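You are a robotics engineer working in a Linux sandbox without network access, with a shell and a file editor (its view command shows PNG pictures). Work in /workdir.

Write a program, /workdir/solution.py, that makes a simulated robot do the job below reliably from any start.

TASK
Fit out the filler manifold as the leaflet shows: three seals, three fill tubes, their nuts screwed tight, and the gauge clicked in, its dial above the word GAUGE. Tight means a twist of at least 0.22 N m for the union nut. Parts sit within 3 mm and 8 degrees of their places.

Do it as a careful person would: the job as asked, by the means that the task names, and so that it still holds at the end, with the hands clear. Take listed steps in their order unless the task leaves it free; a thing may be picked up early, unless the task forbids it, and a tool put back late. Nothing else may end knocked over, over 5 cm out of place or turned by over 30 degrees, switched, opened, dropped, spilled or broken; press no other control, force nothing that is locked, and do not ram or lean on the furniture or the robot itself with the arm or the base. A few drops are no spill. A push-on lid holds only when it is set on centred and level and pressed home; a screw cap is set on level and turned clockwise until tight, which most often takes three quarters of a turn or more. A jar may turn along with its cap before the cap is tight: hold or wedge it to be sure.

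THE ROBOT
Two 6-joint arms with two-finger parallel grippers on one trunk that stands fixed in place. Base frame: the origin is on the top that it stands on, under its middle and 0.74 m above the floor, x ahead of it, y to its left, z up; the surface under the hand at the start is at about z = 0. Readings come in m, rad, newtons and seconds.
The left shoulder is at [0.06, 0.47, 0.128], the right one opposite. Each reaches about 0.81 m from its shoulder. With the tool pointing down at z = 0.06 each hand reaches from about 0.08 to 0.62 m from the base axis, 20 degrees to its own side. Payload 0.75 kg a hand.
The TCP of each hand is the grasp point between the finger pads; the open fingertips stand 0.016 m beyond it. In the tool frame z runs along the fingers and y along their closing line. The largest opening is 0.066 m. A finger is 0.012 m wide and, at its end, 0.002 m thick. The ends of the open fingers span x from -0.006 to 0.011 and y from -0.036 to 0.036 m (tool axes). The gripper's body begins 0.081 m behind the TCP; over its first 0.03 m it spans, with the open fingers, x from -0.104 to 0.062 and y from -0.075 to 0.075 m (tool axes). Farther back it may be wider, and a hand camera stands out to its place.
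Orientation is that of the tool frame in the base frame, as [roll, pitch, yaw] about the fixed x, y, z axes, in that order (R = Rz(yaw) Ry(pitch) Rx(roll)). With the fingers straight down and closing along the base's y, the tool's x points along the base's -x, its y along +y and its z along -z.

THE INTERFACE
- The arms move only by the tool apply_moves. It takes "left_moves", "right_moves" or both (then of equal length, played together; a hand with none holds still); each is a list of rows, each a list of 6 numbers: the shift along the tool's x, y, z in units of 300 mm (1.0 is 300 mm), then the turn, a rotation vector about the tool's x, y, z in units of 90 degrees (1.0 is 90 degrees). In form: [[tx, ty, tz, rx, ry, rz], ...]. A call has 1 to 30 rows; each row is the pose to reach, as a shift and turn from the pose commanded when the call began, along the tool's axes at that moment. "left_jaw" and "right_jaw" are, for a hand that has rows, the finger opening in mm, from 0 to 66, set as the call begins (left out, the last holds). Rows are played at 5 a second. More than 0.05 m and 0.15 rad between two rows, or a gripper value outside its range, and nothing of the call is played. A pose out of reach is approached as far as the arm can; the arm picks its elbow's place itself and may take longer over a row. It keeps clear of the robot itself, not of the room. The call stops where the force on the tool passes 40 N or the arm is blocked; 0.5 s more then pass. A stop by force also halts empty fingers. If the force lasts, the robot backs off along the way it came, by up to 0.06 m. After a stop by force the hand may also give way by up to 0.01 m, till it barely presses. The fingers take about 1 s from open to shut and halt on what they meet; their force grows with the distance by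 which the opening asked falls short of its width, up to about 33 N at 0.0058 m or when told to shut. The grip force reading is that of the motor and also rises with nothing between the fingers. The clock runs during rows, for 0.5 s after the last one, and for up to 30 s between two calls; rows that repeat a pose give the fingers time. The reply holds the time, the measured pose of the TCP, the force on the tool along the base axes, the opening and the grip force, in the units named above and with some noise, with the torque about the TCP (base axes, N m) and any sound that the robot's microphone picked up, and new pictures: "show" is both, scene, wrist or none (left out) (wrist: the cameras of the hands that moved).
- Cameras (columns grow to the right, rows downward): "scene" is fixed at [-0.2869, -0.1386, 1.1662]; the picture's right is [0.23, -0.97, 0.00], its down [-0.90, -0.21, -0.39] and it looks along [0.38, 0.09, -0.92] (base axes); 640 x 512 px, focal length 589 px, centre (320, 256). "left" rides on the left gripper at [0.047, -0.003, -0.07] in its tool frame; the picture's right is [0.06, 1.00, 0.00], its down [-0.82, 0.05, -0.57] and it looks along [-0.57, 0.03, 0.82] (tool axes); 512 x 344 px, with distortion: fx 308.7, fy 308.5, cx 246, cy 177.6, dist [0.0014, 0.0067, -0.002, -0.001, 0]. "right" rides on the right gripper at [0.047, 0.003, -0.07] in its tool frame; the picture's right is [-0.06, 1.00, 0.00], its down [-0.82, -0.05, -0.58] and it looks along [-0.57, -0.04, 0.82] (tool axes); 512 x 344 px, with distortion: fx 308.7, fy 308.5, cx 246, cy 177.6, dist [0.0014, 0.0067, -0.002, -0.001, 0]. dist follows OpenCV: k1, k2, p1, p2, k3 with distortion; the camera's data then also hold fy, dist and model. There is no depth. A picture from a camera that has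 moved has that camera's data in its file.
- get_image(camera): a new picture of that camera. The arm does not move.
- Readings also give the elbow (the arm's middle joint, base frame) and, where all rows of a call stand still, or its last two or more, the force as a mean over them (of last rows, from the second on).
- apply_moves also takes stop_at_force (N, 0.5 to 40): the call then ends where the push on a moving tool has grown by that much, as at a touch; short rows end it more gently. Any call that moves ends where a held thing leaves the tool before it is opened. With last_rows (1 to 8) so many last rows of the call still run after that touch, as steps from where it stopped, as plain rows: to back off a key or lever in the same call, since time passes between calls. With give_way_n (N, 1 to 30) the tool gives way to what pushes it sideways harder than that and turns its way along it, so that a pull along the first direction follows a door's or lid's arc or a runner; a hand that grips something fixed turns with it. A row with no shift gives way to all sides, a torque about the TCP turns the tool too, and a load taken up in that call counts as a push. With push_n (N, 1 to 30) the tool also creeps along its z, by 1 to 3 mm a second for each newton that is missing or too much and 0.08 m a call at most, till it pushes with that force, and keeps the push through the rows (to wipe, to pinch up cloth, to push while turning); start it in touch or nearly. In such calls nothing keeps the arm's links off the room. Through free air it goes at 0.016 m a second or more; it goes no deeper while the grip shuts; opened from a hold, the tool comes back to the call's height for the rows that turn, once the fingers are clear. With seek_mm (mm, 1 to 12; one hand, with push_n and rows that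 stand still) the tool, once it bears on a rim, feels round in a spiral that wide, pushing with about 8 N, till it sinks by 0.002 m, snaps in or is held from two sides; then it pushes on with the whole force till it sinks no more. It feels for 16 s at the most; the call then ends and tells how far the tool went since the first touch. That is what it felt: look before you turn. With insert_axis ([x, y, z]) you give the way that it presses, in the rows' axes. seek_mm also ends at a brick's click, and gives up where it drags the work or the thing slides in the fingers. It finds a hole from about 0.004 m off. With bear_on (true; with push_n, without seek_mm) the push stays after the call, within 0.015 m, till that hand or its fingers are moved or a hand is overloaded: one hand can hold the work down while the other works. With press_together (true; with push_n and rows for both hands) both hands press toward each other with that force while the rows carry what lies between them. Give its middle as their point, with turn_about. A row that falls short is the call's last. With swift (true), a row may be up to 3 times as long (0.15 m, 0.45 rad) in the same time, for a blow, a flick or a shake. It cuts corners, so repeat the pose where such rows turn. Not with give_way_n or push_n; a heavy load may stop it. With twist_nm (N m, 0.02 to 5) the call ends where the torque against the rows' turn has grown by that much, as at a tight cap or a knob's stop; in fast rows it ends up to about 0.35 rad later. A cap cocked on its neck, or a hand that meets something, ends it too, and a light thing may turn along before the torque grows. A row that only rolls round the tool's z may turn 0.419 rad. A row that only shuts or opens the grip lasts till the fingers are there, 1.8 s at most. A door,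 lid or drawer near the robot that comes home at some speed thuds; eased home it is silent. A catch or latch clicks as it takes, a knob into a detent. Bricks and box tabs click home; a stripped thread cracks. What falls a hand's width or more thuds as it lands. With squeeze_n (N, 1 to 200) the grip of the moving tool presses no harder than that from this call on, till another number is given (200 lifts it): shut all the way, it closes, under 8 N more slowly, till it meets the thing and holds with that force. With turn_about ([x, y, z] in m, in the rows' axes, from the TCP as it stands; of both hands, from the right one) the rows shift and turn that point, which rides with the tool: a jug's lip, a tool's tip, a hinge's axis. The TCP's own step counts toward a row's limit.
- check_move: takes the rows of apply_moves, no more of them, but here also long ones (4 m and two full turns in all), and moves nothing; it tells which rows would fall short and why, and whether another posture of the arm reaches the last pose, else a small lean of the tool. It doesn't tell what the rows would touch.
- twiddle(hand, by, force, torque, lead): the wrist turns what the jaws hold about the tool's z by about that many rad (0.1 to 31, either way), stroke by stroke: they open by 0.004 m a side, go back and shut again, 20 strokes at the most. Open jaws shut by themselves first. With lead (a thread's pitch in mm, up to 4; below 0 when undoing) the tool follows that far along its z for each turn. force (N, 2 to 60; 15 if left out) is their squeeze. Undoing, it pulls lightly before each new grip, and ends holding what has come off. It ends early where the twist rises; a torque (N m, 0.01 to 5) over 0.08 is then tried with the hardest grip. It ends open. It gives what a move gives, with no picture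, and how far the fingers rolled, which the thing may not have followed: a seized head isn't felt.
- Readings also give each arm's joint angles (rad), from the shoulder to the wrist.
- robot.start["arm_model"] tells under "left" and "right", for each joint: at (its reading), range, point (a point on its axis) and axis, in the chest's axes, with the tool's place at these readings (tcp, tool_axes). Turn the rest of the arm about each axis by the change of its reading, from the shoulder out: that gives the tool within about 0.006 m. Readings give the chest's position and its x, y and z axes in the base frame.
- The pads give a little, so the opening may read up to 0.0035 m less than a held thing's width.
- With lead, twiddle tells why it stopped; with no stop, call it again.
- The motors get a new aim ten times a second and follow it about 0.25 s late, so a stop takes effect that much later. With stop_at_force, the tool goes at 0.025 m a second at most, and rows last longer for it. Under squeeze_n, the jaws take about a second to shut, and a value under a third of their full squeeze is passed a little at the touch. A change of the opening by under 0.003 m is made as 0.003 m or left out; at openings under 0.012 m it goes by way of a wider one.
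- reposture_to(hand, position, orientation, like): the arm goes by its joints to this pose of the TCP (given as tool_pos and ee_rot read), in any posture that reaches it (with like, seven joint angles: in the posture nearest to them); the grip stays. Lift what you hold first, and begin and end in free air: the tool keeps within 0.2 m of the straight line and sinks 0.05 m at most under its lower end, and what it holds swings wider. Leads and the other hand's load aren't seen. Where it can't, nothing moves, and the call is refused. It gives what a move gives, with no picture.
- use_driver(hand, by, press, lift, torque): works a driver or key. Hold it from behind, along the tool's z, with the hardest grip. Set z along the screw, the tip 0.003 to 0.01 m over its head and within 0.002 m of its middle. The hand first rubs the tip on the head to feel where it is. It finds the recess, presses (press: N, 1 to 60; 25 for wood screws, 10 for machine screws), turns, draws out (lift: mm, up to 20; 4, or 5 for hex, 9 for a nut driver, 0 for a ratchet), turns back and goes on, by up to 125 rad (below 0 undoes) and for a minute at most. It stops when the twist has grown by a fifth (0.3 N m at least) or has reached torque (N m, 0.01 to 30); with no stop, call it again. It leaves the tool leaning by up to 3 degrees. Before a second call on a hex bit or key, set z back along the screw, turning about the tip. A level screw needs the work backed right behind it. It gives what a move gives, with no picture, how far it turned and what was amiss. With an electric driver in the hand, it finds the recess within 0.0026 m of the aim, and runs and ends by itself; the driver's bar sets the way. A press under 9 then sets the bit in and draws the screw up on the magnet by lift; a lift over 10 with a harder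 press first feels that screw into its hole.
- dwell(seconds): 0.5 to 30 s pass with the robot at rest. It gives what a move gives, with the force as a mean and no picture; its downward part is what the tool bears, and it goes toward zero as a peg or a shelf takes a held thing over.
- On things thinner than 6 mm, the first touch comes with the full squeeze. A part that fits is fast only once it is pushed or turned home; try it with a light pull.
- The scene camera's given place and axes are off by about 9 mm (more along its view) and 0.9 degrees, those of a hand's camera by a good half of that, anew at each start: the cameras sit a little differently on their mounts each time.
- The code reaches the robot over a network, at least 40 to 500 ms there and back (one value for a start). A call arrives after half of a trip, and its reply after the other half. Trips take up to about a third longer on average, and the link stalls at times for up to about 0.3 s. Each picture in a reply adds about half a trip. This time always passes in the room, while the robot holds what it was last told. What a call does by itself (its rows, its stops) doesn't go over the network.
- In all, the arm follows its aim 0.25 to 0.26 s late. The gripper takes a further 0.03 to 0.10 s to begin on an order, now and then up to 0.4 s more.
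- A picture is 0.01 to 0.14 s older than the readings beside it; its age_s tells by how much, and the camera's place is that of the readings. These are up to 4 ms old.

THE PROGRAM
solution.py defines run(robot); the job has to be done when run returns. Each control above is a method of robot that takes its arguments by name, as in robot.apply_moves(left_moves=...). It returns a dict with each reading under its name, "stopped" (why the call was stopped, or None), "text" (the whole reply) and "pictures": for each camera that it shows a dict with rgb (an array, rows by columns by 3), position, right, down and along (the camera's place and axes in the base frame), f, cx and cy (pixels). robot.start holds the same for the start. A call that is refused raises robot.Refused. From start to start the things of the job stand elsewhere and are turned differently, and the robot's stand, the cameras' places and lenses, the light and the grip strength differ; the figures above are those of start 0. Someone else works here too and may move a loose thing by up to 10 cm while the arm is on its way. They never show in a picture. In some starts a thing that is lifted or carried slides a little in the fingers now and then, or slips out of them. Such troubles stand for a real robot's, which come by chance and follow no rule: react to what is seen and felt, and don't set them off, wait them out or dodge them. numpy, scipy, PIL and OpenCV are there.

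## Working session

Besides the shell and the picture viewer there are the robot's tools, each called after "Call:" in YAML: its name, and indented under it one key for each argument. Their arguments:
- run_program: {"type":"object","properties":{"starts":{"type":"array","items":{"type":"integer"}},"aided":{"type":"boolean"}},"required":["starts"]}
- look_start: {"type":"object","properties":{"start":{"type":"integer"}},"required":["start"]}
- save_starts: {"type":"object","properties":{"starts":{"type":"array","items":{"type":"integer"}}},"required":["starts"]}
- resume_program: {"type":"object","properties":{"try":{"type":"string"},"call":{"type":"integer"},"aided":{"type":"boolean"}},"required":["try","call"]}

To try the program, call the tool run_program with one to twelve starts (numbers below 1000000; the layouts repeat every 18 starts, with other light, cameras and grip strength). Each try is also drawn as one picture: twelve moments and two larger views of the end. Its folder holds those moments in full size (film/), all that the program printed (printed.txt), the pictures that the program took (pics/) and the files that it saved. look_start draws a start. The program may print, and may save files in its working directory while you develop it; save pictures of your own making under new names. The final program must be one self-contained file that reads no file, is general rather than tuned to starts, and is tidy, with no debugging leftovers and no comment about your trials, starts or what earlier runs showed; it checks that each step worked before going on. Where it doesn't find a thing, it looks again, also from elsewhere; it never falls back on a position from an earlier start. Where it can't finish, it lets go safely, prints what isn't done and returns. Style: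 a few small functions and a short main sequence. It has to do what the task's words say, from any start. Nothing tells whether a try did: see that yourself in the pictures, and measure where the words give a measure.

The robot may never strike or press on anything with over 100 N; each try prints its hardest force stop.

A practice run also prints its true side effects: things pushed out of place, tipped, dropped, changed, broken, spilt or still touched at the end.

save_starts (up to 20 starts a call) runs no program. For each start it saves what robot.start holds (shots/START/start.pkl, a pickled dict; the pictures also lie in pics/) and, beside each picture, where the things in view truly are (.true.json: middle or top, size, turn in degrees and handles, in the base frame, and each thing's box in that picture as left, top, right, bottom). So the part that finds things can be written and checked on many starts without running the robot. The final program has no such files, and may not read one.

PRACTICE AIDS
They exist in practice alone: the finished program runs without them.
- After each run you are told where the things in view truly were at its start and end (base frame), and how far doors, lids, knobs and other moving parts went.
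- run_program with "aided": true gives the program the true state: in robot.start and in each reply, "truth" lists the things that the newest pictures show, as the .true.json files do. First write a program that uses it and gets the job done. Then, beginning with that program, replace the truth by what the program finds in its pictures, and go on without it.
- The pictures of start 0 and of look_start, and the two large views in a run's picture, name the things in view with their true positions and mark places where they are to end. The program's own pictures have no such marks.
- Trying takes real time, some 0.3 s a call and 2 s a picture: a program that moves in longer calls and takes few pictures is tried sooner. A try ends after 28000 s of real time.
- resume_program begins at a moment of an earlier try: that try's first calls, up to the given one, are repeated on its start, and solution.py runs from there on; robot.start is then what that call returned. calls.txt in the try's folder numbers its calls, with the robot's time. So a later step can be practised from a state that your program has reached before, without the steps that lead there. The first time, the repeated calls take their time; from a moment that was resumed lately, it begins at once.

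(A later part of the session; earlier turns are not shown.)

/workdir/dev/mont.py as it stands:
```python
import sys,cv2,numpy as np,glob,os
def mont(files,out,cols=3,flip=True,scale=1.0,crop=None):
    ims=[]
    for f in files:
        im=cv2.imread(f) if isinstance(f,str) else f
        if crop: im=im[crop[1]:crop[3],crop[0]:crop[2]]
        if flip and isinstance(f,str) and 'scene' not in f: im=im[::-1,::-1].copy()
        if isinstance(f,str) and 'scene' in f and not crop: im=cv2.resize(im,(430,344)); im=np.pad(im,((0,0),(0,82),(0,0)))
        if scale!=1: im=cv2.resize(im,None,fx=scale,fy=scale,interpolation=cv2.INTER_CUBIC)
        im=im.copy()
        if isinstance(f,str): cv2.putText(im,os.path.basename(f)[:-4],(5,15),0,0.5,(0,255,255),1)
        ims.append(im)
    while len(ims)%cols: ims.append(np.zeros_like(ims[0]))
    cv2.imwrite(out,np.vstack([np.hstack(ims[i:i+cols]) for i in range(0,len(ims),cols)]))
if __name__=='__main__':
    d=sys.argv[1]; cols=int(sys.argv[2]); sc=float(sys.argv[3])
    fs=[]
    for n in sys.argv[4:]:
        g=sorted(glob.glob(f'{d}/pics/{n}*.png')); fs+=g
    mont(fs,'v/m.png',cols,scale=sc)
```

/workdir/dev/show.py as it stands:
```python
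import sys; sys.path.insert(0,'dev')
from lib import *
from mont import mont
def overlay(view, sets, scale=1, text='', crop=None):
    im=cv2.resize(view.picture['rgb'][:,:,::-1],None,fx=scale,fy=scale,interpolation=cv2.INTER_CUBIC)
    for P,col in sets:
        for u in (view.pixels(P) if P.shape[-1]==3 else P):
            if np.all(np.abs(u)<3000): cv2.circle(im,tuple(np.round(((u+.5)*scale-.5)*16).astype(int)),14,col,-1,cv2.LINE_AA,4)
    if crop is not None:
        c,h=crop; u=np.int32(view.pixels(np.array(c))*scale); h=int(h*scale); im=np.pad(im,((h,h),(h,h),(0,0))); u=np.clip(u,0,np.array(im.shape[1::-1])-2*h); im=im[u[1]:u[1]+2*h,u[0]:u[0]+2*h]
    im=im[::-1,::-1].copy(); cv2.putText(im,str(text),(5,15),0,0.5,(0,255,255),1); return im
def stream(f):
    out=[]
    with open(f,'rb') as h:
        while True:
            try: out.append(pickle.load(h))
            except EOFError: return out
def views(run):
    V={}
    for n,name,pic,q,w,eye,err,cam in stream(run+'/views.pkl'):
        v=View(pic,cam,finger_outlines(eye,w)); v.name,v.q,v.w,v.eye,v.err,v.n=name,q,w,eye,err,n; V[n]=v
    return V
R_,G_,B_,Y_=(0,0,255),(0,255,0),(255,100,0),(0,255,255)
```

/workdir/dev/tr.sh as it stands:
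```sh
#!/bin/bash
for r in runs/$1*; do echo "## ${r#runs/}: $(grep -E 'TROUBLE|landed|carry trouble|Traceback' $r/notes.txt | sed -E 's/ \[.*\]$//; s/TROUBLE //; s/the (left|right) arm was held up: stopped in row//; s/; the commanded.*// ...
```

```bash
cd /workdir; grep -n -B32 -A40 "stuck" runs/029_start15/notes.txt | cut -c1-190 | head -110
```

```text
99-[82] seated? 0.9692 [-0.135  0.215  0.229 42.503 12.172  0.   ] ([0.21, -0.085, 0.153], 0, 11.0)
100-[82] CHECKPOINT s3
101-[82] ===== the seal of head 2
102-[82] plan seal -0.6959 right pitch 0.0 [ 1.49  -0.347  2.694  0.108  0.795  1.027] [1.207 0.434 1.153 0.108 1.559 1.096]
103-[82] plan seal -0.6959 right pitch 0.0 [ 1.49  -0.347  2.694  0.108  0.795  1.027] [1.207 0.434 1.153 0.108 1.559 1.096]
104-[84] again seal 0.9796 1.0 [-0.769 -0.114  1.547 -0.     0.001  0.   ]
105-[85] again seal 0.9592 1.0 [ 0.283 -0.141  0.401  0.     0.001  0.   ]
106-[87] settle 1 [-0.008  0.437  0.396]
107-[88] shut 0.0234 [-0.691  0.951 -0.418]
108-[90] in hand [0.97] [ -0.422  -0.027   1.075 -11.918 -65.842  -1.701] w 0.0234 TRUE (array([ 0.2, -1. , -0.6]), 1) 
109-[91] in hand [0.97] [-0.06  -0.05   0.163 -8.729 -7.687 -1.027] w 0.0234 TRUE (array([-0.4, -1.3, -1.1]), 4) 
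110-[91] drift 0.7105 [-0.14   0.027  0.002] [0.071 0.531 0.146]
111-[95] settle 3 [0.055 0.348 0.01 ]
112-[99] drift 0.8298 [-0.083  0.051 -0.005] [0.064 0.482 0.147]
113-[99] drift 0.7353 [-0.027 -0.5    0.028] [0.099 0.554 0.146]
114-[99] seated? 0.875 [-0.452  0.395 -0.55  14.532 54.991  0.   ] ([0.21, -0.01, 0.153], 0, -138.0)
115-[99] CHECKPOINT s4
116-[99] ===== the tube of head 3
117-[99] plan tube -0.1958 left pitch 64.0001 [ 2.006 -0.094  2.334 -0.828  1.7   -0.702] [ 1.603  0.432  1.514 -1.248  0.979 -1.405]
118-[103] again tube 0.6769 1 [ 0.292 -1.144 -0.082 -0.005 -0.003 -0.   ]
119-[104] again tube 0.6154 1 [-0.     0.05   0.09  -0.006  0.    -0.   ]
120-[106] settle 1 [-0.343 -0.3   -0.352]
121-[107] shut 0.0115 [ 0.453 -0.05  -0.832]
122-[109] in hand [0.71, 0.62, 0.41] [ -1.276   0.229   2.633  -1.407 -11.82   -3.428] w 0.0115 TRUE (array([ 1.6, -0.5, -1.2]), 0) 
123-[110] in hand [0.59, 0.59, 0.58] [ -2.261  -0.098   3.895   0.159 -15.647  -0.255] w 0.0115 TRUE (array([ 3.9, -0.8, -4.8]), 1) 
124-[111] in hand [0.59, 0.59, 0.39] [-0.678  0.128  1.377 -0.252 -0.412  0.241] w 0.0115 TRUE (array([ 4.6, -0.3, -6.2]), 1) 
125-[112] in hand [0.62, 0.65, 0.65] [ -0.086  -0.058   0.273   1.713 -22.241   2.082] w 0.0115 TRUE (array([ 5.2, -0.6, -4.3]), 2) 
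126-[112] drift 1.0 [-0.356  0.208 -0.001] [0.123 0.142 0.149]
127-[119] settle 6 [ 0.402  0.874 -0.171]
128-[120]   sink [ -3.071  -0.411 130.11 ] [-0.1, 0.7, 2.5]
129-[121]   sink [ -3.659  -0.944 126.138] [-0.7, 0.4, 6.1]
130-[122]   down [ -2.032  -1.995 126.17 ] [-1.4, -12.0, 8.0]
131:[122] carry trouble the tube stuck on its way in 0.0115
132-[125] in hand [0.59, 0.6, 0.59] [ 1.253 -0.001 -2.59  -0.028 -6.629 -0.442] w 0.0115 TRUE (array([ 2.5,  0.5, -3.3]), 1) 
133-[126] in hand [0.7, 0.69, 0.72] [ 0.564 -0.023 -0.815 -0.647  0.247  0.666] w 0.0115 TRUE (array([ 2.3,  0.6, -2.7]), 1) 
134-[126] drift 0.8529 [-0.457 -0.881  0.007] [0.379 0.122 0.15 ]
135-[130] settle 3 [ 0.148 -0.344 -0.216]
136-[131]   sink [-4.454  0.437 42.005] [-0.4, 2.2, 1.7]
137-[132]   sink [-1.858  0.042 39.37 ] [-2.8, -0.4, 11.2]
138-[133]   sink [ 1.012  0.048 39.226] [-2.1, -1.2, 15.4]
139-[134]   sink [ 2.112 -0.342 39.329] [1.9, 4.9, 13.9]
140-[134] landed on the rim [0. 0. 0.]
141-[136] in hand [0.6, 0.62, 0.63] [  0.75    0.118  -0.387   3.913 -35.893   9.225] w 0.0115 TRUE (array([ 2.2,  0.2, -2.8]), 1) 
142-[137] in hand [0.72, 0.61, 0.6] [ 0.344  0.078 -0.513 -1.153 -0.155  0.417] w 0.0115 TRUE (array([ 1.3,  0.4, -3.4]), 1) 
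143-[137] drift 0.8485 [-0.01  -0.849  0.002] [0.547 0.13  0.149]
144-[141] settle 3 [-0.488 -0.074  0.066]
145-[142]   sink [-3.047  2.759 43.032] [0.7, 4.7, 1.6]
146-[143]   sink [-2.121  1.043 39.89 ] [-2.2, 0.3, 9.6]
147-[144]   sink [-0.769  2.221 35.511] [0.2, 0.3, 3.9]
148-[145]   down [-1.013  2.742 23.414] [0.0, -1.2, 3.6]
149-[146]   sink [-1.228  2.057 18.476] [0.8, 4.1, 1.6]
150-[147]   sink [-1.25   0.818 13.86 ] [1.2, 0.6, 2.2]
151-[148]   sink [-1.113  2.321  9.154] [0.0, -2.4, 2.8]
152-[149]   sink [-1.881  0.848  5.328] [-0.5, 0.7, 3.7]
153-[150]   sink [-0.782  2.089  0.342] [0.2, -1.6, 4.0]
154-[151]   sink [-1.384  0.685 -3.47 ] [0.8, 0.4, 3.4]
155-[151] down [-1.384  0.685 -3.47 ]
156:[153] TROUBLE fit_tube the tube stuck on its way in
157-[155] plan tube -0.2222 left pitch 64.0 [0.187 0.099 2.088 0.914 1.669 0.808] [0.979 0.538 1.336 1.193 1.188 1.42 ]
158-[157] again tube 0.7385 1 [ 1.421 -0.193  0.269 -0.001 -0.    -0.   ]
159-[158] again tube 0.6818 1 [-0.14   0.021  0.292 -0.003 -0.    -0.   ]
160-[160] settle 1 [ 0.302 -0.015  1.061]
161-[161] shut 0.0115 [ 0.042 -0.161 -0.307]
162-[163] in hand [0.87] [ 1.431 -0.051 -2.19  -0.315  4.001 -0.423] w 0.0115 TRUE (array([-1.6, -0.5,  2.1]), 0) 
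163-[164] in hand [0.87] [ 0.133 -0.012 -0.226  1.145 -0.652  0.178] w 0.0115 TRUE (array([-2.8, -0.2,  2.2]), 0) 
164-[164] drift 0.9167 [-0.468  0.218  0.003] [0.315 0.287 0.15 ]
165-[169] settle 4 [ 0.256 -0.182 -0.006]
166-[170]   sink [  0.707   1.751 128.318] [-7.6, 10.0, -4.6]
167-[171]   sink [  0.532   0.881 120.571] [0.5, -1.0, 3.1]
168-[172]   down [  1.036   1.163 112.063] [11.0, -18.9, 3.1]
169-[173]   down [ 1.718  1.935 91.192] [-4.4, 5.0, -3.5]
170-[174]   down [ 1.678  1.752 71.352] [1.4, 0.7, 3.8]
171-[175]   down [ 1.802  1.545 49.923] [-0.5, 1.0, 3.2]
172-[176]   down [ 2.156  2.091 29.395] [0.5, -0.1, 3.6]
173-[177]   down [ 1.825  1.481 10.193] [-1.1, -0.4, 2.7]
174-[178]   sink [2.699 1.18  5.691] [1.0, 2.1, 4.2]
175-[179]   sink [2.073 1.479 0.907] [2.1, 1.5, 5.1]
176-[180]   sink [2.016 1.412 0.915] [-6.0, 13.5, 5.7]
177-[181]   sink [2.016 1.411 0.815] [-5.5, 11.8, 7.1]
178-[181] down [2.016 1.411 0.815]
179-[183] tube home? 0.6923 [ 1.619 -0.101 -2.536  0.001 -0.     0.   ] ([0.21, -0.086, 0.106], 0, -91.0)
180-[183] CHECKPOINT s5
181-[183] ===== the tube of head 2
182-[183] plan tube -0.1696 left pitch 64.0 [0.29  0.001 2.218 0.865 1.694 0.747] [0.875 0.448 1.487 1.147 1.406 1.254]
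183-[184] again tube 0.7077 1 [ 1.211  0.235  0.509  0.001  0.002 -0.   ]
184-[185] again tube 0.7273 1 [-0.251 -0.23   0.477 -0.003 -0.    -0.   ]
185-[187] settle 1 [ 0.719  0.288 -0.587]
186-[188] shut 0.0115 [-0.125  0.19  -1.244]
187-[190] in hand [0.92] [ 1.374 -0.061 -1.863 -0.089  5.188 -0.546] w 0.0115 TRUE (array([-2.4,  0.1,  1.2]), 0) 
188-[191] in hand [0.82, 0.57, 0.6] [ 0.089 -0.014 -0.189  0.647 -0.862 -0.651] w 0.0115 TRUE (array([-1.9, -0.4,  1.5]), 0) 
189-[191] drift 1.0 [0.172 0.092 0.004] [0.211 0.167 0.15 ]
190-[198] settle 6 [-0.307 -0.157  2.221]
191-[199]   sink [  2.392   2.451 131.1  ] [-8.7, 10.6, -5.6]
192-[200]   sink [  0.467   0.689 124.292] [-0.7, 0.4, 3.0]
193-[201]   down [  0.558   0.897 111.757] [11.7, -16.3, 2.8]
194-[202]   down [ 1.113  0.905 90.111] [-0.7, -1.9, 4.3]
195-[203]   down [ 1.724  1.523 69.361] [0.5, -1.4, 3.8]
196-[204]   down [ 1.489  1.791 49.322] [-2.0, 0.8, 2.8]
197-[205]   down [ 2.434  2.    29.981] [-0.1, -0.6, 3.5]
198-[206]   down [2.128 1.554 9.521] [0.3, -1.3, 3.1]
199-[207]   sink [1.426 2.425 1.702] [-5.9, 7.8, 0.5]
200-[208]   sink [1.731 1.623 1.215] [0.5, 4.1, 9.8]
201-[209]   sink [1.455 1.078 1.254] [0.7, 4.8, 9.4]
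202-[209] down [1.455 1.078 1.254]
203-[211] tube home? 0.7344 [ 1.403  0.05  -2.346  0.    -0.001  0.   ] ([0.21, -0.011, 0.106], 0, -89.0)
204-[211] CHECKPOINT s6
205-[211] ===== the tube of head 1
206-[211] plan tube -0.1881 left pitch 64.0007 [ 2.235 -0.539  2.711 -1.106  1.423 -0.969] [ 1.62  -0.009  2.155 -1.376  0.944 -1.166]
207-[214] again tube 0.7969 1 [-0.266 -1.097  0.303  0.001 -0.001  0.   ]
208-[215] again tube 0.7424 1 [-0.07  -0.072  0.452  0.003 -0.002  0.   ]
```

```bash
cd /workdir; grep -n -B14 -A14 "not where" runs/029_start12/notes.txt | cut -c1-190 | head -60
```

```text
177-[158] down [-0.343  0.507 -2.811]
178-[160] tube home? 0.7424 [-0.083 -0.133 -0.397  0.    -0.002  0.   ] ([0.209, -0.01, 0.106], 0, -120.0)
179-[160] CHECKPOINT s6
180-[160] ===== the tube of head 1
181-[160] plan tube -0.1567 left pitch 64.0 [ 1.68   0.028  2.179 -0.829  1.7   -0.712] [ 1.677  0.378  1.599 -1.048  1.588 -1.077]
182-[161] again tube 0.7692 1 [ 0.442  0.002  0.054 -0.002 -0.003  0.   ]
183-[162] again tube 0.7727 1 [-0.357  0.151  0.616 -0.006 -0.     0.   ]
184-[164] settle 1 [-0.024 -0.189 -0.307]
185-[165] shut 0.0115 [ 0.176 -0.388 -0.507]
186-[166] apply_moves TEXT ['stopped in row 7 (left hand): the held thing left the tool; the commanded pose is now the measured one'] stopped in row 7 (left hand): the held thing left the to
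187-[166] carry trouble the left arm was held up: stopped in row 7 (left hand): the held thing left the tool; the commanded pose is now the measured one 0.0
188-[167] TROUBLE fit_tube the left arm was held up: stopped in row 7 (left hand): the held thing left the tool; the commanded pose is now the measured one
189-[169] plan tube -0.1648 left pitch 63.9999 [ 0.304 -0.016  2.234  0.863  1.659  0.747] [0.788 0.369 1.616 1.051 1.573 1.089]
190-[171] again tube 0.2424 1 [ 0.004  9.205 -0.319 -0.005 -0.001  0.   ]
191:[171] TROUBLE fit_tube the tube is not where it was
192-[173] TROUBLE fit_tube no tube was found
193-[175] TROUBLE fit_tube no tube was found
194-[177] TROUBLE fit_tube no tube was found
195-[179] TROUBLE fit_tube no tube was found
196-[182] real 569.5202 cpu 29.152
```

```bash
cd /workdir; cat > dev/z5.py <<'E'
import sys,glob; sys.path.insert(0,'dev')
from show import *
ims=[]
for arg in sys.argv[1:]:
    run,ns=arg.split(':'); V=views('runs/'+run)
    for n in map(int,ns.split(',')):
        n=min(V,key=lambda k:abs(k-n)); ims.append(overlay(V[n],[],1,'%s %d'%(run[-2:],n)))
mont(ims,'v/m.png',3)
E
python3 dev/z5.py 029_start12:161,162,167,171 029_start15:220,221; python3 - <<'E'
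import sys; sys.path.insert(0,'/workdir/dev')
import os; os.chdir('/workdir')
from show import *
C=stream('runs/029_start12/calls.pkl')
for c in C:
    if c[0] in (162,167,171): print(c[0],[t for t in c[3]['truth'] if t['name']=='fill tube'])
E
```

```text
162 [{'name': 'fill tube', 'centre': [0.209, -0.01, 0.106], 'size': [0.024, 0.024, 0.165], 'yaw': -120.0, 'tilt': 0, 'foot_top_z': [0.023, 0.188]}, {'name': 'fill tube', 'centre': [0.2, 0.26, 0.089], 'size': [0.024, 0.024, 0.165], 'yaw': -90.0, 'tilt': 0, 'foot_top_z': [0.006, 0.171]}, {'name': 'fill tube', 'centre': [0.21, -0.085, 0.106], 'size': [0.024, 0.024, 0.165], 'yaw': -86.0, 'tilt': 0, 'foot_top_z': [0.023, 0.188]}]
167 [{'name': 'fill tube', 'centre': [0.209, -0.01, 0.106], 'size': [0.024, 0.024, 0.165], 'yaw': -120.0, 'tilt': 0, 'foot_top_z': [0.023, 0.188]}, {'name': 'fill tube', 'centre': [0.203, 0.257, 0.089], 'size': [0.024, 0.024, 0.165], 'yaw': -101.0, 'tilt': 4, 'foot_top_z': [0.005, 0.172]}, {'name': 'fill tube', 'centre': [0.21, -0.085, 0.106], 'size': [0.024, 0.024, 0.165], 'yaw': -86.0, 'tilt': 0, 'foot_top_z': [0.023, 0.188]}]
171 [{'name': 'fill tube', 'centre': [0.209, -0.01, 0.106], 'size': [0.024, 0.024, 0.165], 'yaw': -120.0, 'tilt': 0, 'foot_top_z': [0.023, 0.188]}, {'name': 'fill tube', 'centre': [0.203, 0.257, 0.089], 'size': [0.024, 0.024, 0.165], 'yaw': -101.0, 'tilt': 4, 'foot_top_z': [0.005, 0.172]}, {'name': 'fill tube', 'centre': [0.21, -0.085, 0.106], 'size': [0.024, 0.024, 0.165], 'yaw': -86.0, 'tilt': 0, 'foot_top_z': [0.023, 0.188]}]
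```

View /workdir/v/m.png

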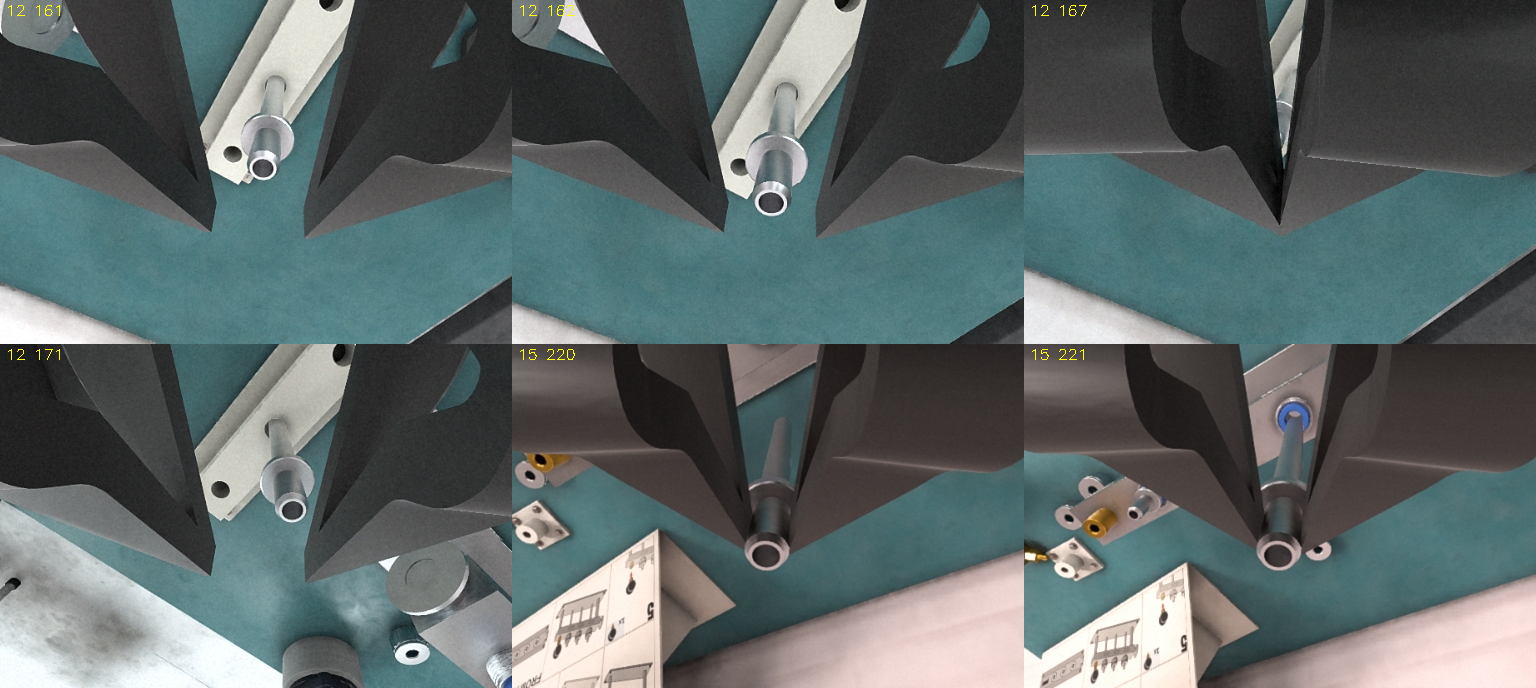

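```bash
cd /workdir; for r in runs/02[5-9]_*; do awk -v r=$(basename $r) '/=====/{step=$0} /\] shut/{shut=$1} /TEXT.*left the tool/{print r, shut, $1, $6,$7,$8, step} /slipped out/&&/TROUBLE/{print r, shut, $0}' $r/notes.txt | cut -c1-150; done; dev/tr.sh 029 | cut -c1-330
```

```text
026_start1 [349] [414] row 3 (right [365] ===== tightening the nut of head 3
026_start1 [349] [415] row 3 (right [365] ===== tightening the nut of head 3
028_start12 [166] [167] row 7 (left [159] ===== the tube of head 1
028_start19 [134] [135] row 5 (left [127] ===== the tube of head 3
028_start19 [144] [145] row 5 (left [127] ===== the tube of head 3
028_start20 [454] [525] row 3 (right [474] ===== tightening the nut of head 2
028_start33 [381] [458] row 5 (left [398] ===== tightening the nut of head 2
028_start34 [138] [139] row 5 (left [130] ===== the tube of head 2
029_start11 [233] [234] row 5 (left [227] ===== setting the nut of head 1
029_start12 [165] [166] row 7 (left [160] ===== the tube of head 1
029_start19 [287] [289] row 4 (right [280] ===== setting the nut of head 1
029_start19 [517] [519] row 4 (right [511] ===== setting the nut of head 2
029_start34 [366] [368] 'stopped in row [355] ===== setting the nut of head 3
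029_start35 [488] [489] row 5 (right [480] ===== setting the nut of head 2
029_start8 [678] [680] row 9 (right [668] ===== the gauge
## 029_start10: [91] fit_seal the seal is not where it was;[156] RIM;[197] RIM;[211] RIM;
## 029_start11: [62] fit_seal the seal did not sit in its recess;[103] fit_seal the right arm fell short;[195] RIM;[204] RIM;[235] fit_nut  5 (left hand): the held thing left the tool;
## 029_start12: [115] RIM;[167] fit_tube  7 (left hand): the held thing left the tool;[171] fit_tube the tube is not where it was;[173] fit_tube no tube was found;[175] fit_tube no tube was found;[177] fit_tube no tube was found;[179] fit_tube no tube was found;
## 029_start14: 
## 029_start15: [134] RIM;[153] fit_tube the tube stuck on its way in;[247] fit_tube the tube stuck on its way in;[249] fit_tube no tube was found;[251] fit_tube no tube was found;[253] fit_tube no tube was found;[255] fit_tube no tube was found;[257] fit_tube no tube was found;
## 029_start19: [136] fit_tube the tube stuck on its way in;[154] RIM;[211] RIM;[221] RIM;[232] RIM;[242] RIM;[250] RIM;[258] RIM;[290] fit_nut  4 (right hand): the held thing left the tool;[520] fit_nut  4 (right hand): the held thing left the tool;[555] RIM;[564] RIM;[573] RIM;[588] RIM;
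## 029_start20: [120] RIM;[134] RIM;[175] RIM;[183] RIM;[464] fit_nut the right arm fell short;[474] fit_nut the right arm fell short;[601] RIM;
## 029_start27: [155] RIM;[166] RIM;[175] RIM;[215] RIM;[225] RIM;[235] RIM;[377] tighten_nut the right arm was held up: out of reach;[386] tighten_nut the right arm was held up: out of reach;[396] tighten_nut the right arm was held up: out of reach;[408] tighten_nut the right arm was held up: out of reach;[419] tighten_nut the 
## 029_start33: [115] RIM;[154] RIM;[191] RIM;[201] RIM;[444] RIM;
## 029_start34: [117] RIM;[153] fit_tube the tube stuck on its way in;[197] RIM;[205] RIM;[217] RIM;[369] fit_nut  6 (right hand): the held thing left the tool;[379] fit_nut the nut is not where it was;[515] fit_nut the nut is not where it was;[520] fit_nut the nut is not where it was;[526] fit_nut the nut is not where it was;[5
## 029_start35: [191] RIM;[204] RIM;[218] RIM;[229] RIM;[241] RIM;[250] RIM;[490] fit_nut  5 (right hand): the held thing left the tool;[501] fit_nut the right arm fell short;[513] fit_nut the right arm fell short;[523] fit_nut the right arm fell short;
## 029_start8: [131] RIM;[139] RIM;[183] RIM;[191] RIM;[205] RIM;[218] RIM;[231] RIM;[241] RIM;[251] RIM;[269] fit_tube the tube did not go in;[559] RIM;[681] fit_gauge  9 (right hand): the held thing left the tool;[685] fit_gauge no arm can carry the gauge;[688] fit_gauge no arm can carry the gauge;
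```

```bash
cd /workdir; sed -n '/^\[355\] =====/,$p' runs/029_start34/notes.txt | grep -v "stroke\|settle" | cut -c1-170 | head -60; python3 - <<'E'
import sys; sys.path.insert(0,'/workdir/dev')
from show import *
C=stream('runs/029_start34/calls.pkl')
for c in C:
    if c[0] in (369,379,515,520): print(c[0],[t for t in c[3]['truth'] if t['name']=='union nut'])
E
python3 dev/z5.py 029_start34:362,369,379,515,520,526
```

```text
[355] ===== setting the nut of head 3
[355] plan nut -0.1586 right pitch -0.0 [ 0.91   0.61   1.377 -0.027  1.151  0.049] [ 1.248  0.368  1.267 -0.026  1.504  0.033]
[355] plan nut -0.1586 right pitch -0.0 [ 0.91   0.61   1.377 -0.027  1.151  0.049] [ 1.248  0.368  1.267 -0.026  1.504  0.033]
[358] again nut 0.9512 1.0 [ 0.566 -1.382  1.052 -0.     0.     0.   ]
[359] again nut 0.9024 0.9429 [ 0.181  0.418 -0.033 -0.     0.002 -0.   ]
[366] shut 0.039 [-0.35   0.225  0.445]
[368] apply_moves TEXT ['heard: thud', 'stopped in row 6 (right hand): the held thing left the tool; the commanded pose is now the measured one'] stopped in row 6 (right 
[368] carry trouble the right arm was held up: stopped in row 6 (right hand): the held thing left the tool; the commanded pose is now the measured one 0.001
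[369] TROUBLE fit_nut the right arm was held up: stopped in row 6 (right hand): the held thing left the tool; the commanded pose is now the measured one
[373] parts ['nut', 'gauge', 'seal', 'seal', 'seal', 'tube', 'tube', 'tube', 'nut']
[374] parts ['nut', 'gauge', 'seal', 'seal', 'seal', 'tube', 'tube', 'tube', 'nut']
[375] parts ['nut', 'gauge', 'seal', 'seal', 'seal', 'tube', 'tube', 'tube', 'nut']
[376] parts ['nut', 'gauge', 'seal', 'seal', 'seal', 'tube', 'tube', 'tube', 'nut']
[376] plan nut -0.185 right pitch -0.0 [ 0.947  0.093  2.218 -0.02   0.835  2.702] [ 1.243  0.356  1.286 -0.02   1.506  2.646]
[376] plan nut -0.185 right pitch -0.0 [ 0.947  0.093  2.218 -0.02   0.835  2.702] [ 1.243  0.356  1.286 -0.02   1.506  2.646]
[379] again nut 0.0 0.381 [ 0. -0.  0.  0. -0.  0.]
[379] TROUBLE fit_nut the nut is not where it was
[382] parts ['gauge', 'seal', 'seal', 'seal', 'tube', 'tube', 'tube', 'nut']
[383] parts ['gauge', 'seal', 'seal', 'seal', 'tube', 'tube', 'tube', 'nut', 'nut']
[384] parts ['gauge', 'seal', 'seal', 'seal', 'tube', 'tube', 'tube', 'nut', 'nut']
[385] parts ['gauge', 'seal', 'seal', 'seal', 'tube', 'tube', 'tube', 'nut', 'nut']
[388] parts ['gauge', 'seal', 'seal', 'seal', 'tube', 'tube', 'tube', 'nut', 'nut']
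[389] parts ['gauge', 'seal', 'seal', 'seal', 'tube', 'tube', 'tube', 'nut', 'nut']
[390] parts ['gauge', 'seal', 'seal', 'seal', 'tube', 'tube', 'tube', 'nut', 'nut']
[391] parts ['gauge', 'seal', 'seal', 'seal', 'tube', 'tube', 'tube', 'nut', 'nut']
[392] parts ['gauge', 'seal', 'seal', 'seal', 'tube', 'tube', 'tube', 'nut', 'nut']
[394] parts ['gauge', 'seal', 'seal', 'seal', 'tube', 'tube', 'tube', 'nut', 'nut']
[397] parts ['gauge', 'seal', 'seal', 'seal', 'tube', 'tube', 'tube', 'nut', 'nut']
[398] parts ['gauge', 'seal', 'seal', 'seal', 'tube', 'tube', 'tube', 'nut', 'nut']
[399] parts ['gauge', 'seal', 'seal', 'seal', 'tube', 'tube', 'tube', 'nut', 'nut']
[400] parts ['gauge', 'seal', 'seal', 'seal', 'tube', 'tube', 'tube', 'nut', 'nut']
[401] parts ['gauge', 'seal', 'seal', 'seal', 'tube', 'tube', 'tube', 'nut', 'nut']
[405] parts ['gauge', 'seal', 'seal', 'seal', 'tube', 'tube', 'tube', 'nut', 'nut']
[405] plan nut -0.1918 right pitch -0.0 [ 1.139 -0.048  2.403 -0.015  0.788 -2.521] [ 1.247  0.353  1.29  -0.017  1.501 -2.586]
[405] plan nut -0.1918 right pitch -0.0 [ 1.139 -0.048  2.403 -0.015  0.788 -2.521] [ 1.247  0.353  1.29  -0.017  1.501 -2.586]
[408] again nut 0.9512 0.9898 [-0.55  -0.782  0.455  0.001  0.    -0.   ]
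[409] again nut 0.9024 0.9386 [0.168 0.01  0.189 0.    0.001 0.   ]
[412] shut 0.0395 [ 0.455 -0.089 -0.419]
[414] in hand [0.88] [ -0.72   -0.072   0.586   2.406 -29.073   0.017] w 0.0395 TRUE (array([ 0.7,  1. , -1.2]), 0) 
[414] drift 1.0 [ 0.004 -0.341  0.003] [0.084 0.55  0.148]
[419]   sink [-0.678 -0.8   18.996] [6.7, 19.6, 3.8]
[420]   sink [-0.077 -0.191 14.395] [2.5, 5.9, 3.9]
[421]   sink [ 0.023  0.016 10.795] [3.7, 6.4, 4.0]
[422]   sink [-0.18  -0.28   9.195] [1.6, 3.2, 4.4]
[423]   sink [-0.079  0.425  6.395] [1.0, 1.5, 3.4]
[424]   sink [-0.082  0.13   2.487] [5.8, 15.2, 2.6]
[425]   sink [-0.382  0.139 -0.006] [6.0, 15.7, 4.7]
[426]   sink [-0.472 -0.058 -0.089] [1.9, 5.3, 3.8]
[427]   sink [-0.371 -0.058 -0.09 ] [0.0, -0.7, 6.7]
[427] down [-0.371 -0.058 -0.09 ]
[429] CHECKPOINT s10
[429] ===== tightening the nut of head 3
[430] drift 1.0 [-0.09   0.041  0.008] [0.081 0.493 0.148]
[506] tight 3.0498 0.45
[507] CHECKPOINT s11
[507] ===== setting the nut of head 2
[508] parts ['gauge', 'seal', 'seal', 'seal', 'tube', 'tube', 'tube', 'nut', 'nut']
[509] parts ['gauge', 'seal', 'seal', 'seal', 'tube', 'tube', 'tube', 'nut', 'nut']
[510] parts ['gauge', 'seal', 'seal', 'seal', 'tube', 'tube', 'tube', 'nut', 'nut']
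[511] parts ['gauge', 'seal', 'seal', 'seal', 'tube', 'tube', 'tube', 'nut', 'nut', 'nut']
369 [{'name': 'union nut', 'centre': [0.21, 0.115, 0.155], 'size': [0.04, 0.04, 0.024], 'yaw': 115.0, 'tilt': 0, 'foot_top_z': [0.143, 0.167]}, {'name': 'union nut', 'centre': [0.267, 0.038, 0.018], 'size': [0.04, 0.04, 0.024], 'yaw': 26.0, 'tilt': 159, 'foot_top_z': [-0.002, 0.039]}, {'name': 'union nut', 'centre': [0.242, -0.219, 0.012], 'size': [0.04, 0.04, 0.024], 'yaw': 38.0, 'tilt': 0, 'foot_top_z': [0.0, 0.024]}]
379 [{'name': 'union nut', 'centre': [0.21, 0.115, 0.155], 'size': [0.04, 0.04, 0.024], 'yaw': 115.0, 'tilt': 0, 'foot_top_z': [0.143, 0.167]}, {'name': 'union nut', 'centre': [0.267, 0.038, 0.018], 'size': [0.04, 0.04, 0.024], 'yaw': 26.0, 'tilt': 159, 'foot_top_z': [-0.002, 0.039]}, {'name': 'union nut', 'centre': [0.17, -0.236, 0.012], 'size': [0.04, 0.04, 0.024], 'yaw': 34.0, 'tilt': 0, 'foot_top_z': [0.0, 0.024]}]
515 [{'name': 'union nut', 'centre': [0.21, 0.115, 0.155], 'size': [0.04, 0.04, 0.024], 'yaw': 115.0, 'tilt': 0, 'foot_top_z': [0.143, 0.167]}, {'name': 'union nut', 'centre': [0.267, 0.038, 0.018], 'size': [0.04, 0.04, 0.024], 'yaw': 26.0, 'tilt': 159, 'foot_top_z': [-0.002, 0.039]}, {'name': 'union nut', 'centre': [0.21, -0.035, 0.155], 'size': [0.04, 0.04, 0.024], 'yaw': 30.0, 'tilt': 0, 'foot_top_z': [0.143, 0.167]}]
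520 [{'name': 'union nut', 'centre': [0.21, 0.115, 0.155], 'size': [0.04, 0.04, 0.024], 'yaw': 115.0, 'tilt': 0, 'foot_top_z': [0.143, 0.167]}, {'name': 'union nut', 'centre': [0.267, 0.038, 0.018], 'size': [0.04, 0.04, 0.024], 'yaw': 26.0, 'tilt': 159, 'foot_top_z': [-0.002, 0.039]}, {'name': 'union nut', 'centre': [0.21, -0.035, 0.155], 'size': [0.04, 0.04, 0.024], 'yaw': 30.0, 'tilt': 0, 'foot_top_z': [0.143, 0.167]}]
```

View /workdir/v/m.png

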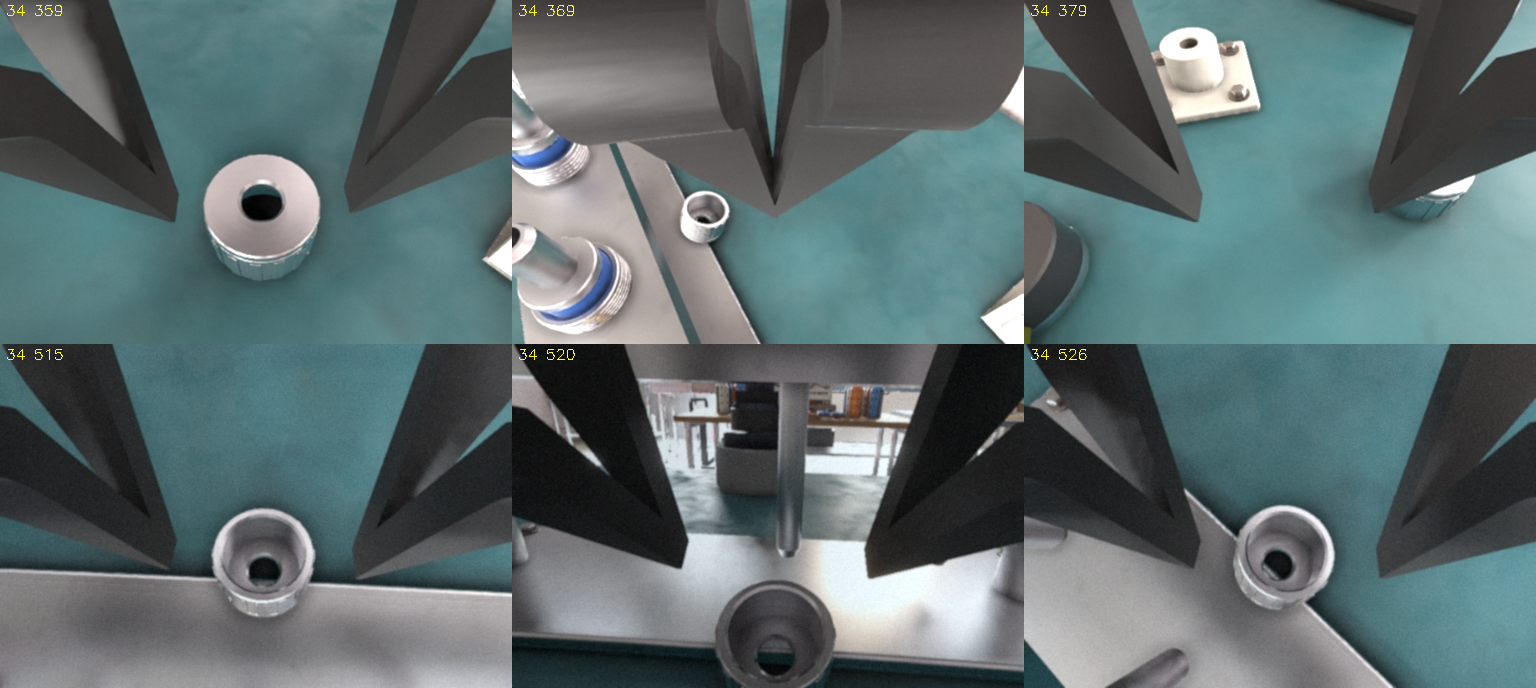

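```bash
cd /workdir; sed -n '/^\[668\] =====/,$p' runs/029_start8/notes.txt | grep -v "stroke\|settle" | cut -c1-170 | tail -42; sed -n '/^\[511\] =====/,$p' runs/029_start19/notes.txt | grep -v "stroke" | cut -c1-170 | head -90; python3 - <<'E'
import sys; sys.path.insert(0,'/workdir/dev')
from show import *
C=stream('runs/029_start8/calls.pkl')
for c in C:
    if c[0] in (678,681,685,688): print(c[0],[t for t in c[3]['truth'] if t['name']=='pressure gauge'])
E
python3 dev/z5.py 029_start8:676,681,683,685 029_start19:547,556
```

```text
[668] ===== the gauge
[669] stand 1.0 [ 0.642 -0.497 -0.947 -0.007 -0.002 -2.415]
[669] plan gauge -0.185 right pitch 21.7427 [ 0.491 -0.205  2.64  -0.485  0.911 -0.887] [-0.262  0.293  2.23   0.674  1.625 -2.732]
[669] plan gauge -0.185 right pitch 21.7427 [ 0.491 -0.205  2.64  -0.485  0.911 -0.887] [-0.262  0.293  2.23   0.674  1.625 -2.732]
[670] again gauge 0.8806 0.8667 [  0.131   0.587   1.637  28.129 -65.719   5.906]
[671] again gauge 0.8814 0.8 [ -0.586  -0.421  -0.508 -21.976  15.568   3.14 ]
[678] shut 0.0484 [-1.145 -0.06   3.791]
[680] apply_moves TEXT ['stopped in row 9 (right hand): the held thing left the tool; the commanded pose is now the measured one'] stopped in row 9 (right hand): the held
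[680] carry trouble the right arm was held up: stopped in row 9 (right hand): the held thing left the tool; the commanded pose is now the measured one 0.0
[681] TROUBLE fit_gauge the right arm was held up: stopped in row 9 (right hand): the held thing left the tool; the commanded pose is now the measured one
[684] parts ['seal', 'seal', 'seal', 'tube', 'tube', 'tube', 'nut', 'nut', 'nut', 'gauge']
[685] stand 1.0 [-0.289  0.507 -0.833  0.048  0.042  1.728]
[685] TROUBLE fit_gauge no arm can carry the gauge
[688] stand 1.0 [-0.366 -0.368 -0.275  0.078  0.093 -0.555]
[688] TROUBLE fit_gauge no arm can carry the gauge
[691] stand 1.0 [ 0.245  0.123 -0.027  0.022  0.046  0.384]
[691] TROUBLE fit_gauge no arm can carry the gauge
[694] stand 1.0 [-0.135  0.049 -0.151  0.034  0.02  -0.04 ]
[694] TROUBLE fit_gauge no arm can carry the gauge
[697] stand 1.0 [ 0.06   0.12   0.045  0.023  0.011 -0.709]
[697] TROUBLE fit_gauge no arm can carry the gauge
[701] real 1850.5049 cpu 50.1596
[511] ===== setting the nut of head 2
[511] plan nut -1.1286 right pitch 24.0 [ 1.582  0.385  1.819 -0.546  0.781 -1.749] [ 1.45   0.333  1.36  -0.442  1.326 -1.793]
[511] plan nut -1.1286 right pitch 24.0 [ 1.582  0.385  1.819 -0.546  0.781 -1.749] [ 1.45   0.333  1.36  -0.442  1.326 -1.793]
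[513] again nut 0.9474 0.836 [-0.092 -0.518 -0.157 -0.     0.    -0.   ]
[514] again nut 1.0 0.8541 [-0.017  0.215 -0.126  0.     0.    -0.   ]
[516] settle 1 [ 0.638 -0.321 -0.05 ]
[517] shut 0.0394 [-0.297  0.252 -0.649]
[519] apply_moves TEXT ['stopped in row 4 (right hand): the held thing left the tool; the commanded pose is now the measured one'] stopped in row 4 (right hand): the held
[519] carry trouble the right arm was held up: stopped in row 4 (right hand): the held thing left the tool; the commanded pose is now the measured one 0.0
[520] TROUBLE fit_nut the right arm was held up: stopped in row 4 (right hand): the held thing left the tool; the commanded pose is now the measured one
[523] parts ['gauge', 'seal', 'seal', 'seal', 'tube', 'tube', 'tube', 'nut', 'nut']
[524] parts ['gauge', 'seal', 'seal', 'seal', 'tube', 'tube', 'tube', 'nut', 'nut']
[525] parts ['gauge', 'seal', 'seal', 'seal', 'tube', 'tube', 'tube', 'nut', 'nut']
[526] parts ['gauge', 'seal', 'seal', 'seal', 'tube', 'tube', 'tube', 'nut', 'nut']
[530] parts ['gauge', 'seal', 'seal', 'seal', 'tube', 'tube', 'tube', 'nut', 'nut']
[531] parts ['gauge', 'seal', 'seal', 'seal', 'tube', 'tube', 'tube', 'nut', 'nut']
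[534] parts ['gauge', 'seal', 'seal', 'seal', 'tube', 'tube', 'tube', 'nut', 'nut']
[535] parts ['gauge', 'seal', 'seal', 'seal', 'tube', 'tube', 'tube', 'nut', 'nut', 'nut']
[535] plan nut -0.1559 right pitch -0.0 [ 1.503  0.687  1.252 -0.033  1.192 -1.289] [ 1.279  0.458  1.134 -0.033  1.537 -1.335]
[535] plan nut -0.1559 right pitch -0.0 [ 1.503  0.687  1.252 -0.033  1.192 -1.289] [ 1.279  0.458  1.134 -0.033  1.537 -1.335]
[536] again nut 0.6585 0.627 [-0.091  0.142 -0.417 -0.    -0.     0.   ]
[537] again nut 0.6829 0.6063 [-0.357 -0.141  0.218 -0.     0.001  0.   ]
[541] settle 3 [ 0.177  0.257 -0.199]
[542] shut 0.0382 [ 0.044 -1.13   0.921]
[544] in hand [0.71, 0.71, 0.71] [ -0.225  -0.058  -0.452   4.136 -14.08    0.04 ] w 0.0382 TRUE (array([ 0.9, -1. , -0.1]), 180) 
[544] drift 0.925 [-0.535 -0.114 -0.019] [0.083 0.499 0.145]
[549] settle 4 [-0.1    0.414 -0.542]
[550]   sink [-0.416  1.051 19.27 ] [5.7, 19.1, 5.3]
[551]   sink [-0.332  0.87  17.267] [5.7, 21.6, 4.2]
[552]   sink [-0.147  0.695 14.964] [5.5, 21.7, 4.4]
[553]   sink [-0.25   0.804 13.942] [6.0, 21.3, 5.6]
[554]   sink [-0.148  1.006 13.826] [1.9, 6.4, 6.7]
[555]   sink [-0.156  0.611 13.845] [-4.4, -13.8, 0.8]
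[555] landed on the rim [0. 0. 0.]
[557] in hand [0.71, 0.71, 0.71] [ 0.13   0.021 -0.134  1.213  3.425  0.014] w 0.0382 TRUE (array([ 0.5, -1.2, -0.4]), 179) 
[557] drift 0.9211 [-0.423 -0.219 -0.017] [0.085 0.496 0.146]
[559] settle 1 [-0.068 -0.048  0.295]
[560]   sink [ 0.408 -0.611 19.986] [1.4, 5.0, 5.0]
[561]   sink [ 0.187 -0.068 15.191] [2.4, 5.3, 4.0]
[562]   sink [-0.016 -0.054 13.982] [5.1, 15.5, 10.5]
[563]   sink [ 0.077 -0.244 13.957] [-1.0, -2.2, 6.0]
[564]   sink [ 0.077 -0.244 13.957] [-2.0, -7.4, 3.8]
[564] landed on the rim [0. 0. 0.]
[566] in hand [0.74, 0.74, 0.74] [ -0.339  -0.026   0.267  -0.433 -11.444  -0.008] w 0.0382 TRUE (array([ 0.7,  0.1, -0.6]), 179) 
[566] drift 0.9211 [-0.214 -0.207 -0.021] [0.084 0.496 0.145]
[568] settle 1 [-0.382  0.345 -0.704]
[569]   sink [-0.597  0.163 20.3  ] [1.2, 9.4, 4.3]
[570]   sink [-1.421  0.308 16.025] [3.2, 14.8, 4.3]
[571]   sink [-1.142  0.035 13.926] [3.2, 15.1, 5.7]
[572]   sink [-1.144 -0.055 13.89 ] [2.5, 15.4, 10.4]
[573]   sink [-1.141  0.145 13.787] [1.1, 6.7, 13.4]
[573] landed on the rim [1.78  1.293 0.   ]
[575] in hand [0.74, 0.74, 0.74] [ 0.095 -0.021 -0.161  1.714 -2.742  0.052] w 0.0382 TRUE (array([ 1.3, -0.8, -0.1]), 179) 
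[575] drift 0.9211 [-0.582 -0.121 -0.007] [0.083 0.494 0.146]
[581] settle 5 [ 0.177 -0.221  0.271]
[582]   sink [ 0.169  0.305 21.372] [4.4, 13.5, 4.6]
[583]   sink [ 0.168  0.205 21.371] [4.3, 12.4, 3.4]
[584]   sink [ 0.257  0.016 20.274] [4.5, 14.7, 5.0]
[585]   sink [-0.054 -0.272 18.973] [4.1, 15.5, 4.7]
[586]   sink [ 0.524  0.266 14.366] [3.4, 13.7, 4.4]
[587]   sink [ 0.524  0.266 14.366] [2.9, 10.1, 2.6]
[588]   sink [ 0.526  0.27  14.365] [4.5, 9.8, 2.7]
[588] landed on the rim [-2.2  0.   0. ]
[590] in hand [0.74, 0.74, 0.74] [ 0.024  0.008 -0.016 -0.27   1.452 -0.01 ] w 0.0382 TRUE (array([ 1. , -0.5, -0.1]), 179) 
[590] drift 0.9211 [-0.286 -0.195 -0.016] [0.082 0.493 0.146]
[596] settle 5 [-0.338  0.06  -0.135]
[597]   sink [-0.461 -0.008 19.874] [2.0, 11.3, 4.9]
[598]   sink [-0.564  0.404 18.378] [3.3, 11.9, 4.7]
[599]   sink [-0.678  0.625 15.781] [2.9, 16.2, 5.3]
[600]   sink [-1.28   0.737 14.58 ] [4.7, 20.2, 5.6]
[601]   sink [-1.476  0.945 14.046] [4.3, 20.7, 8.7]
[602]   sink [-1.482  0.853 14.058] [-2.4, -1.8, 3.3]
[602] landed on the rim [ 1.78  -1.293  0.   ]
[604] in hand [0.74, 0.74, 0.74] [ 0.053  0.013 -0.043 -0.555  1.675 -0.018] w 0.0382 TRUE (array([0.8, 0. , 0.3]), 179) 
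[604] drift 0.9231 [-0.268 -0.187 -0.016] [0.083 0.524 0.146]
[611] settle 6 [0.901 1.226 0.543]
[612]   sink [ 0.067  0.079 19.672] [7.2, 22.7, 4.3]
[613]   sink [ 0.135  0.125 14.667] [6.4, 21.2, 3.8]
[614]   sink [ 0.029 -0.068 14.025] [3.8, 10.0, 2.8]
[615]   sink [ 0.126 -0.071 13.924] [-3.2, -11.0, 2.0]
[615] landed on the rim [-0.68   2.092  0.   ]
[617] in hand [0.74, 0.74, 0.74] [-0.057 -0.019  0.057  0.17  -1.349  0.008] w 0.0382 TRUE (array([ 0.8, -0.9,  0.1]), 179) 
[617] drift 0.9189 [-0.348 -0.012 -0.005] [0.083 0.492 0.145]
[619] settle 1 [-0.02   0.102 -0.867]
[620]   sink [ 0.163  0.43  19.067] [-0.7, 0.4, 1.9]
[621]   sink [-0.143  0.447 16.963] [6.9, 20.7, 4.1]
[622]   sink [-0.151  0.56  15.464] [6.9, 22.6, 5.1]
[623]   sink [-0.251  0.866 14.657] [6.0, 22.1, 4.8]
[624]   sink [-0.252  1.073 14.359] [6.8, 22.3, 4.8]
[624] landed on the rim [-0.68  -2.092  0.   ]
678 [{'name': 'pressure gauge', 'centre': [0.239, -0.473, 0.012], 'size': [0.05, 0.024, 0.079], 'yaw': -173.0, 'tilt': 90, 'foot_top_z': [0.0, 0.024]}]
681 [{'name': 'pressure gauge', 'centre': [0.203, -0.435, 0.012], 'size': [0.05, 0.024, 0.079], 'yaw': -161.0, 'tilt': 90, 'foot_top_z': [0.0, 0.024]}]
685 [{'name': 'pressure gauge', 'centre': [0.203, -0.435, 0.012], 'size': [0.05, 0.024, 0.079], 'yaw': -161.0, 'tilt': 90, 'foot_top_z': [0.0, 0.024]}]
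688 [{'name': 'pressure gauge', 'centre': [0.203, -0.435, 0.012], 'size': [0.05, 0.024, 0.079], 'yaw': -161.0, 'tilt': 90, 'foot_top_z': [0.0, 0.024]}]
```

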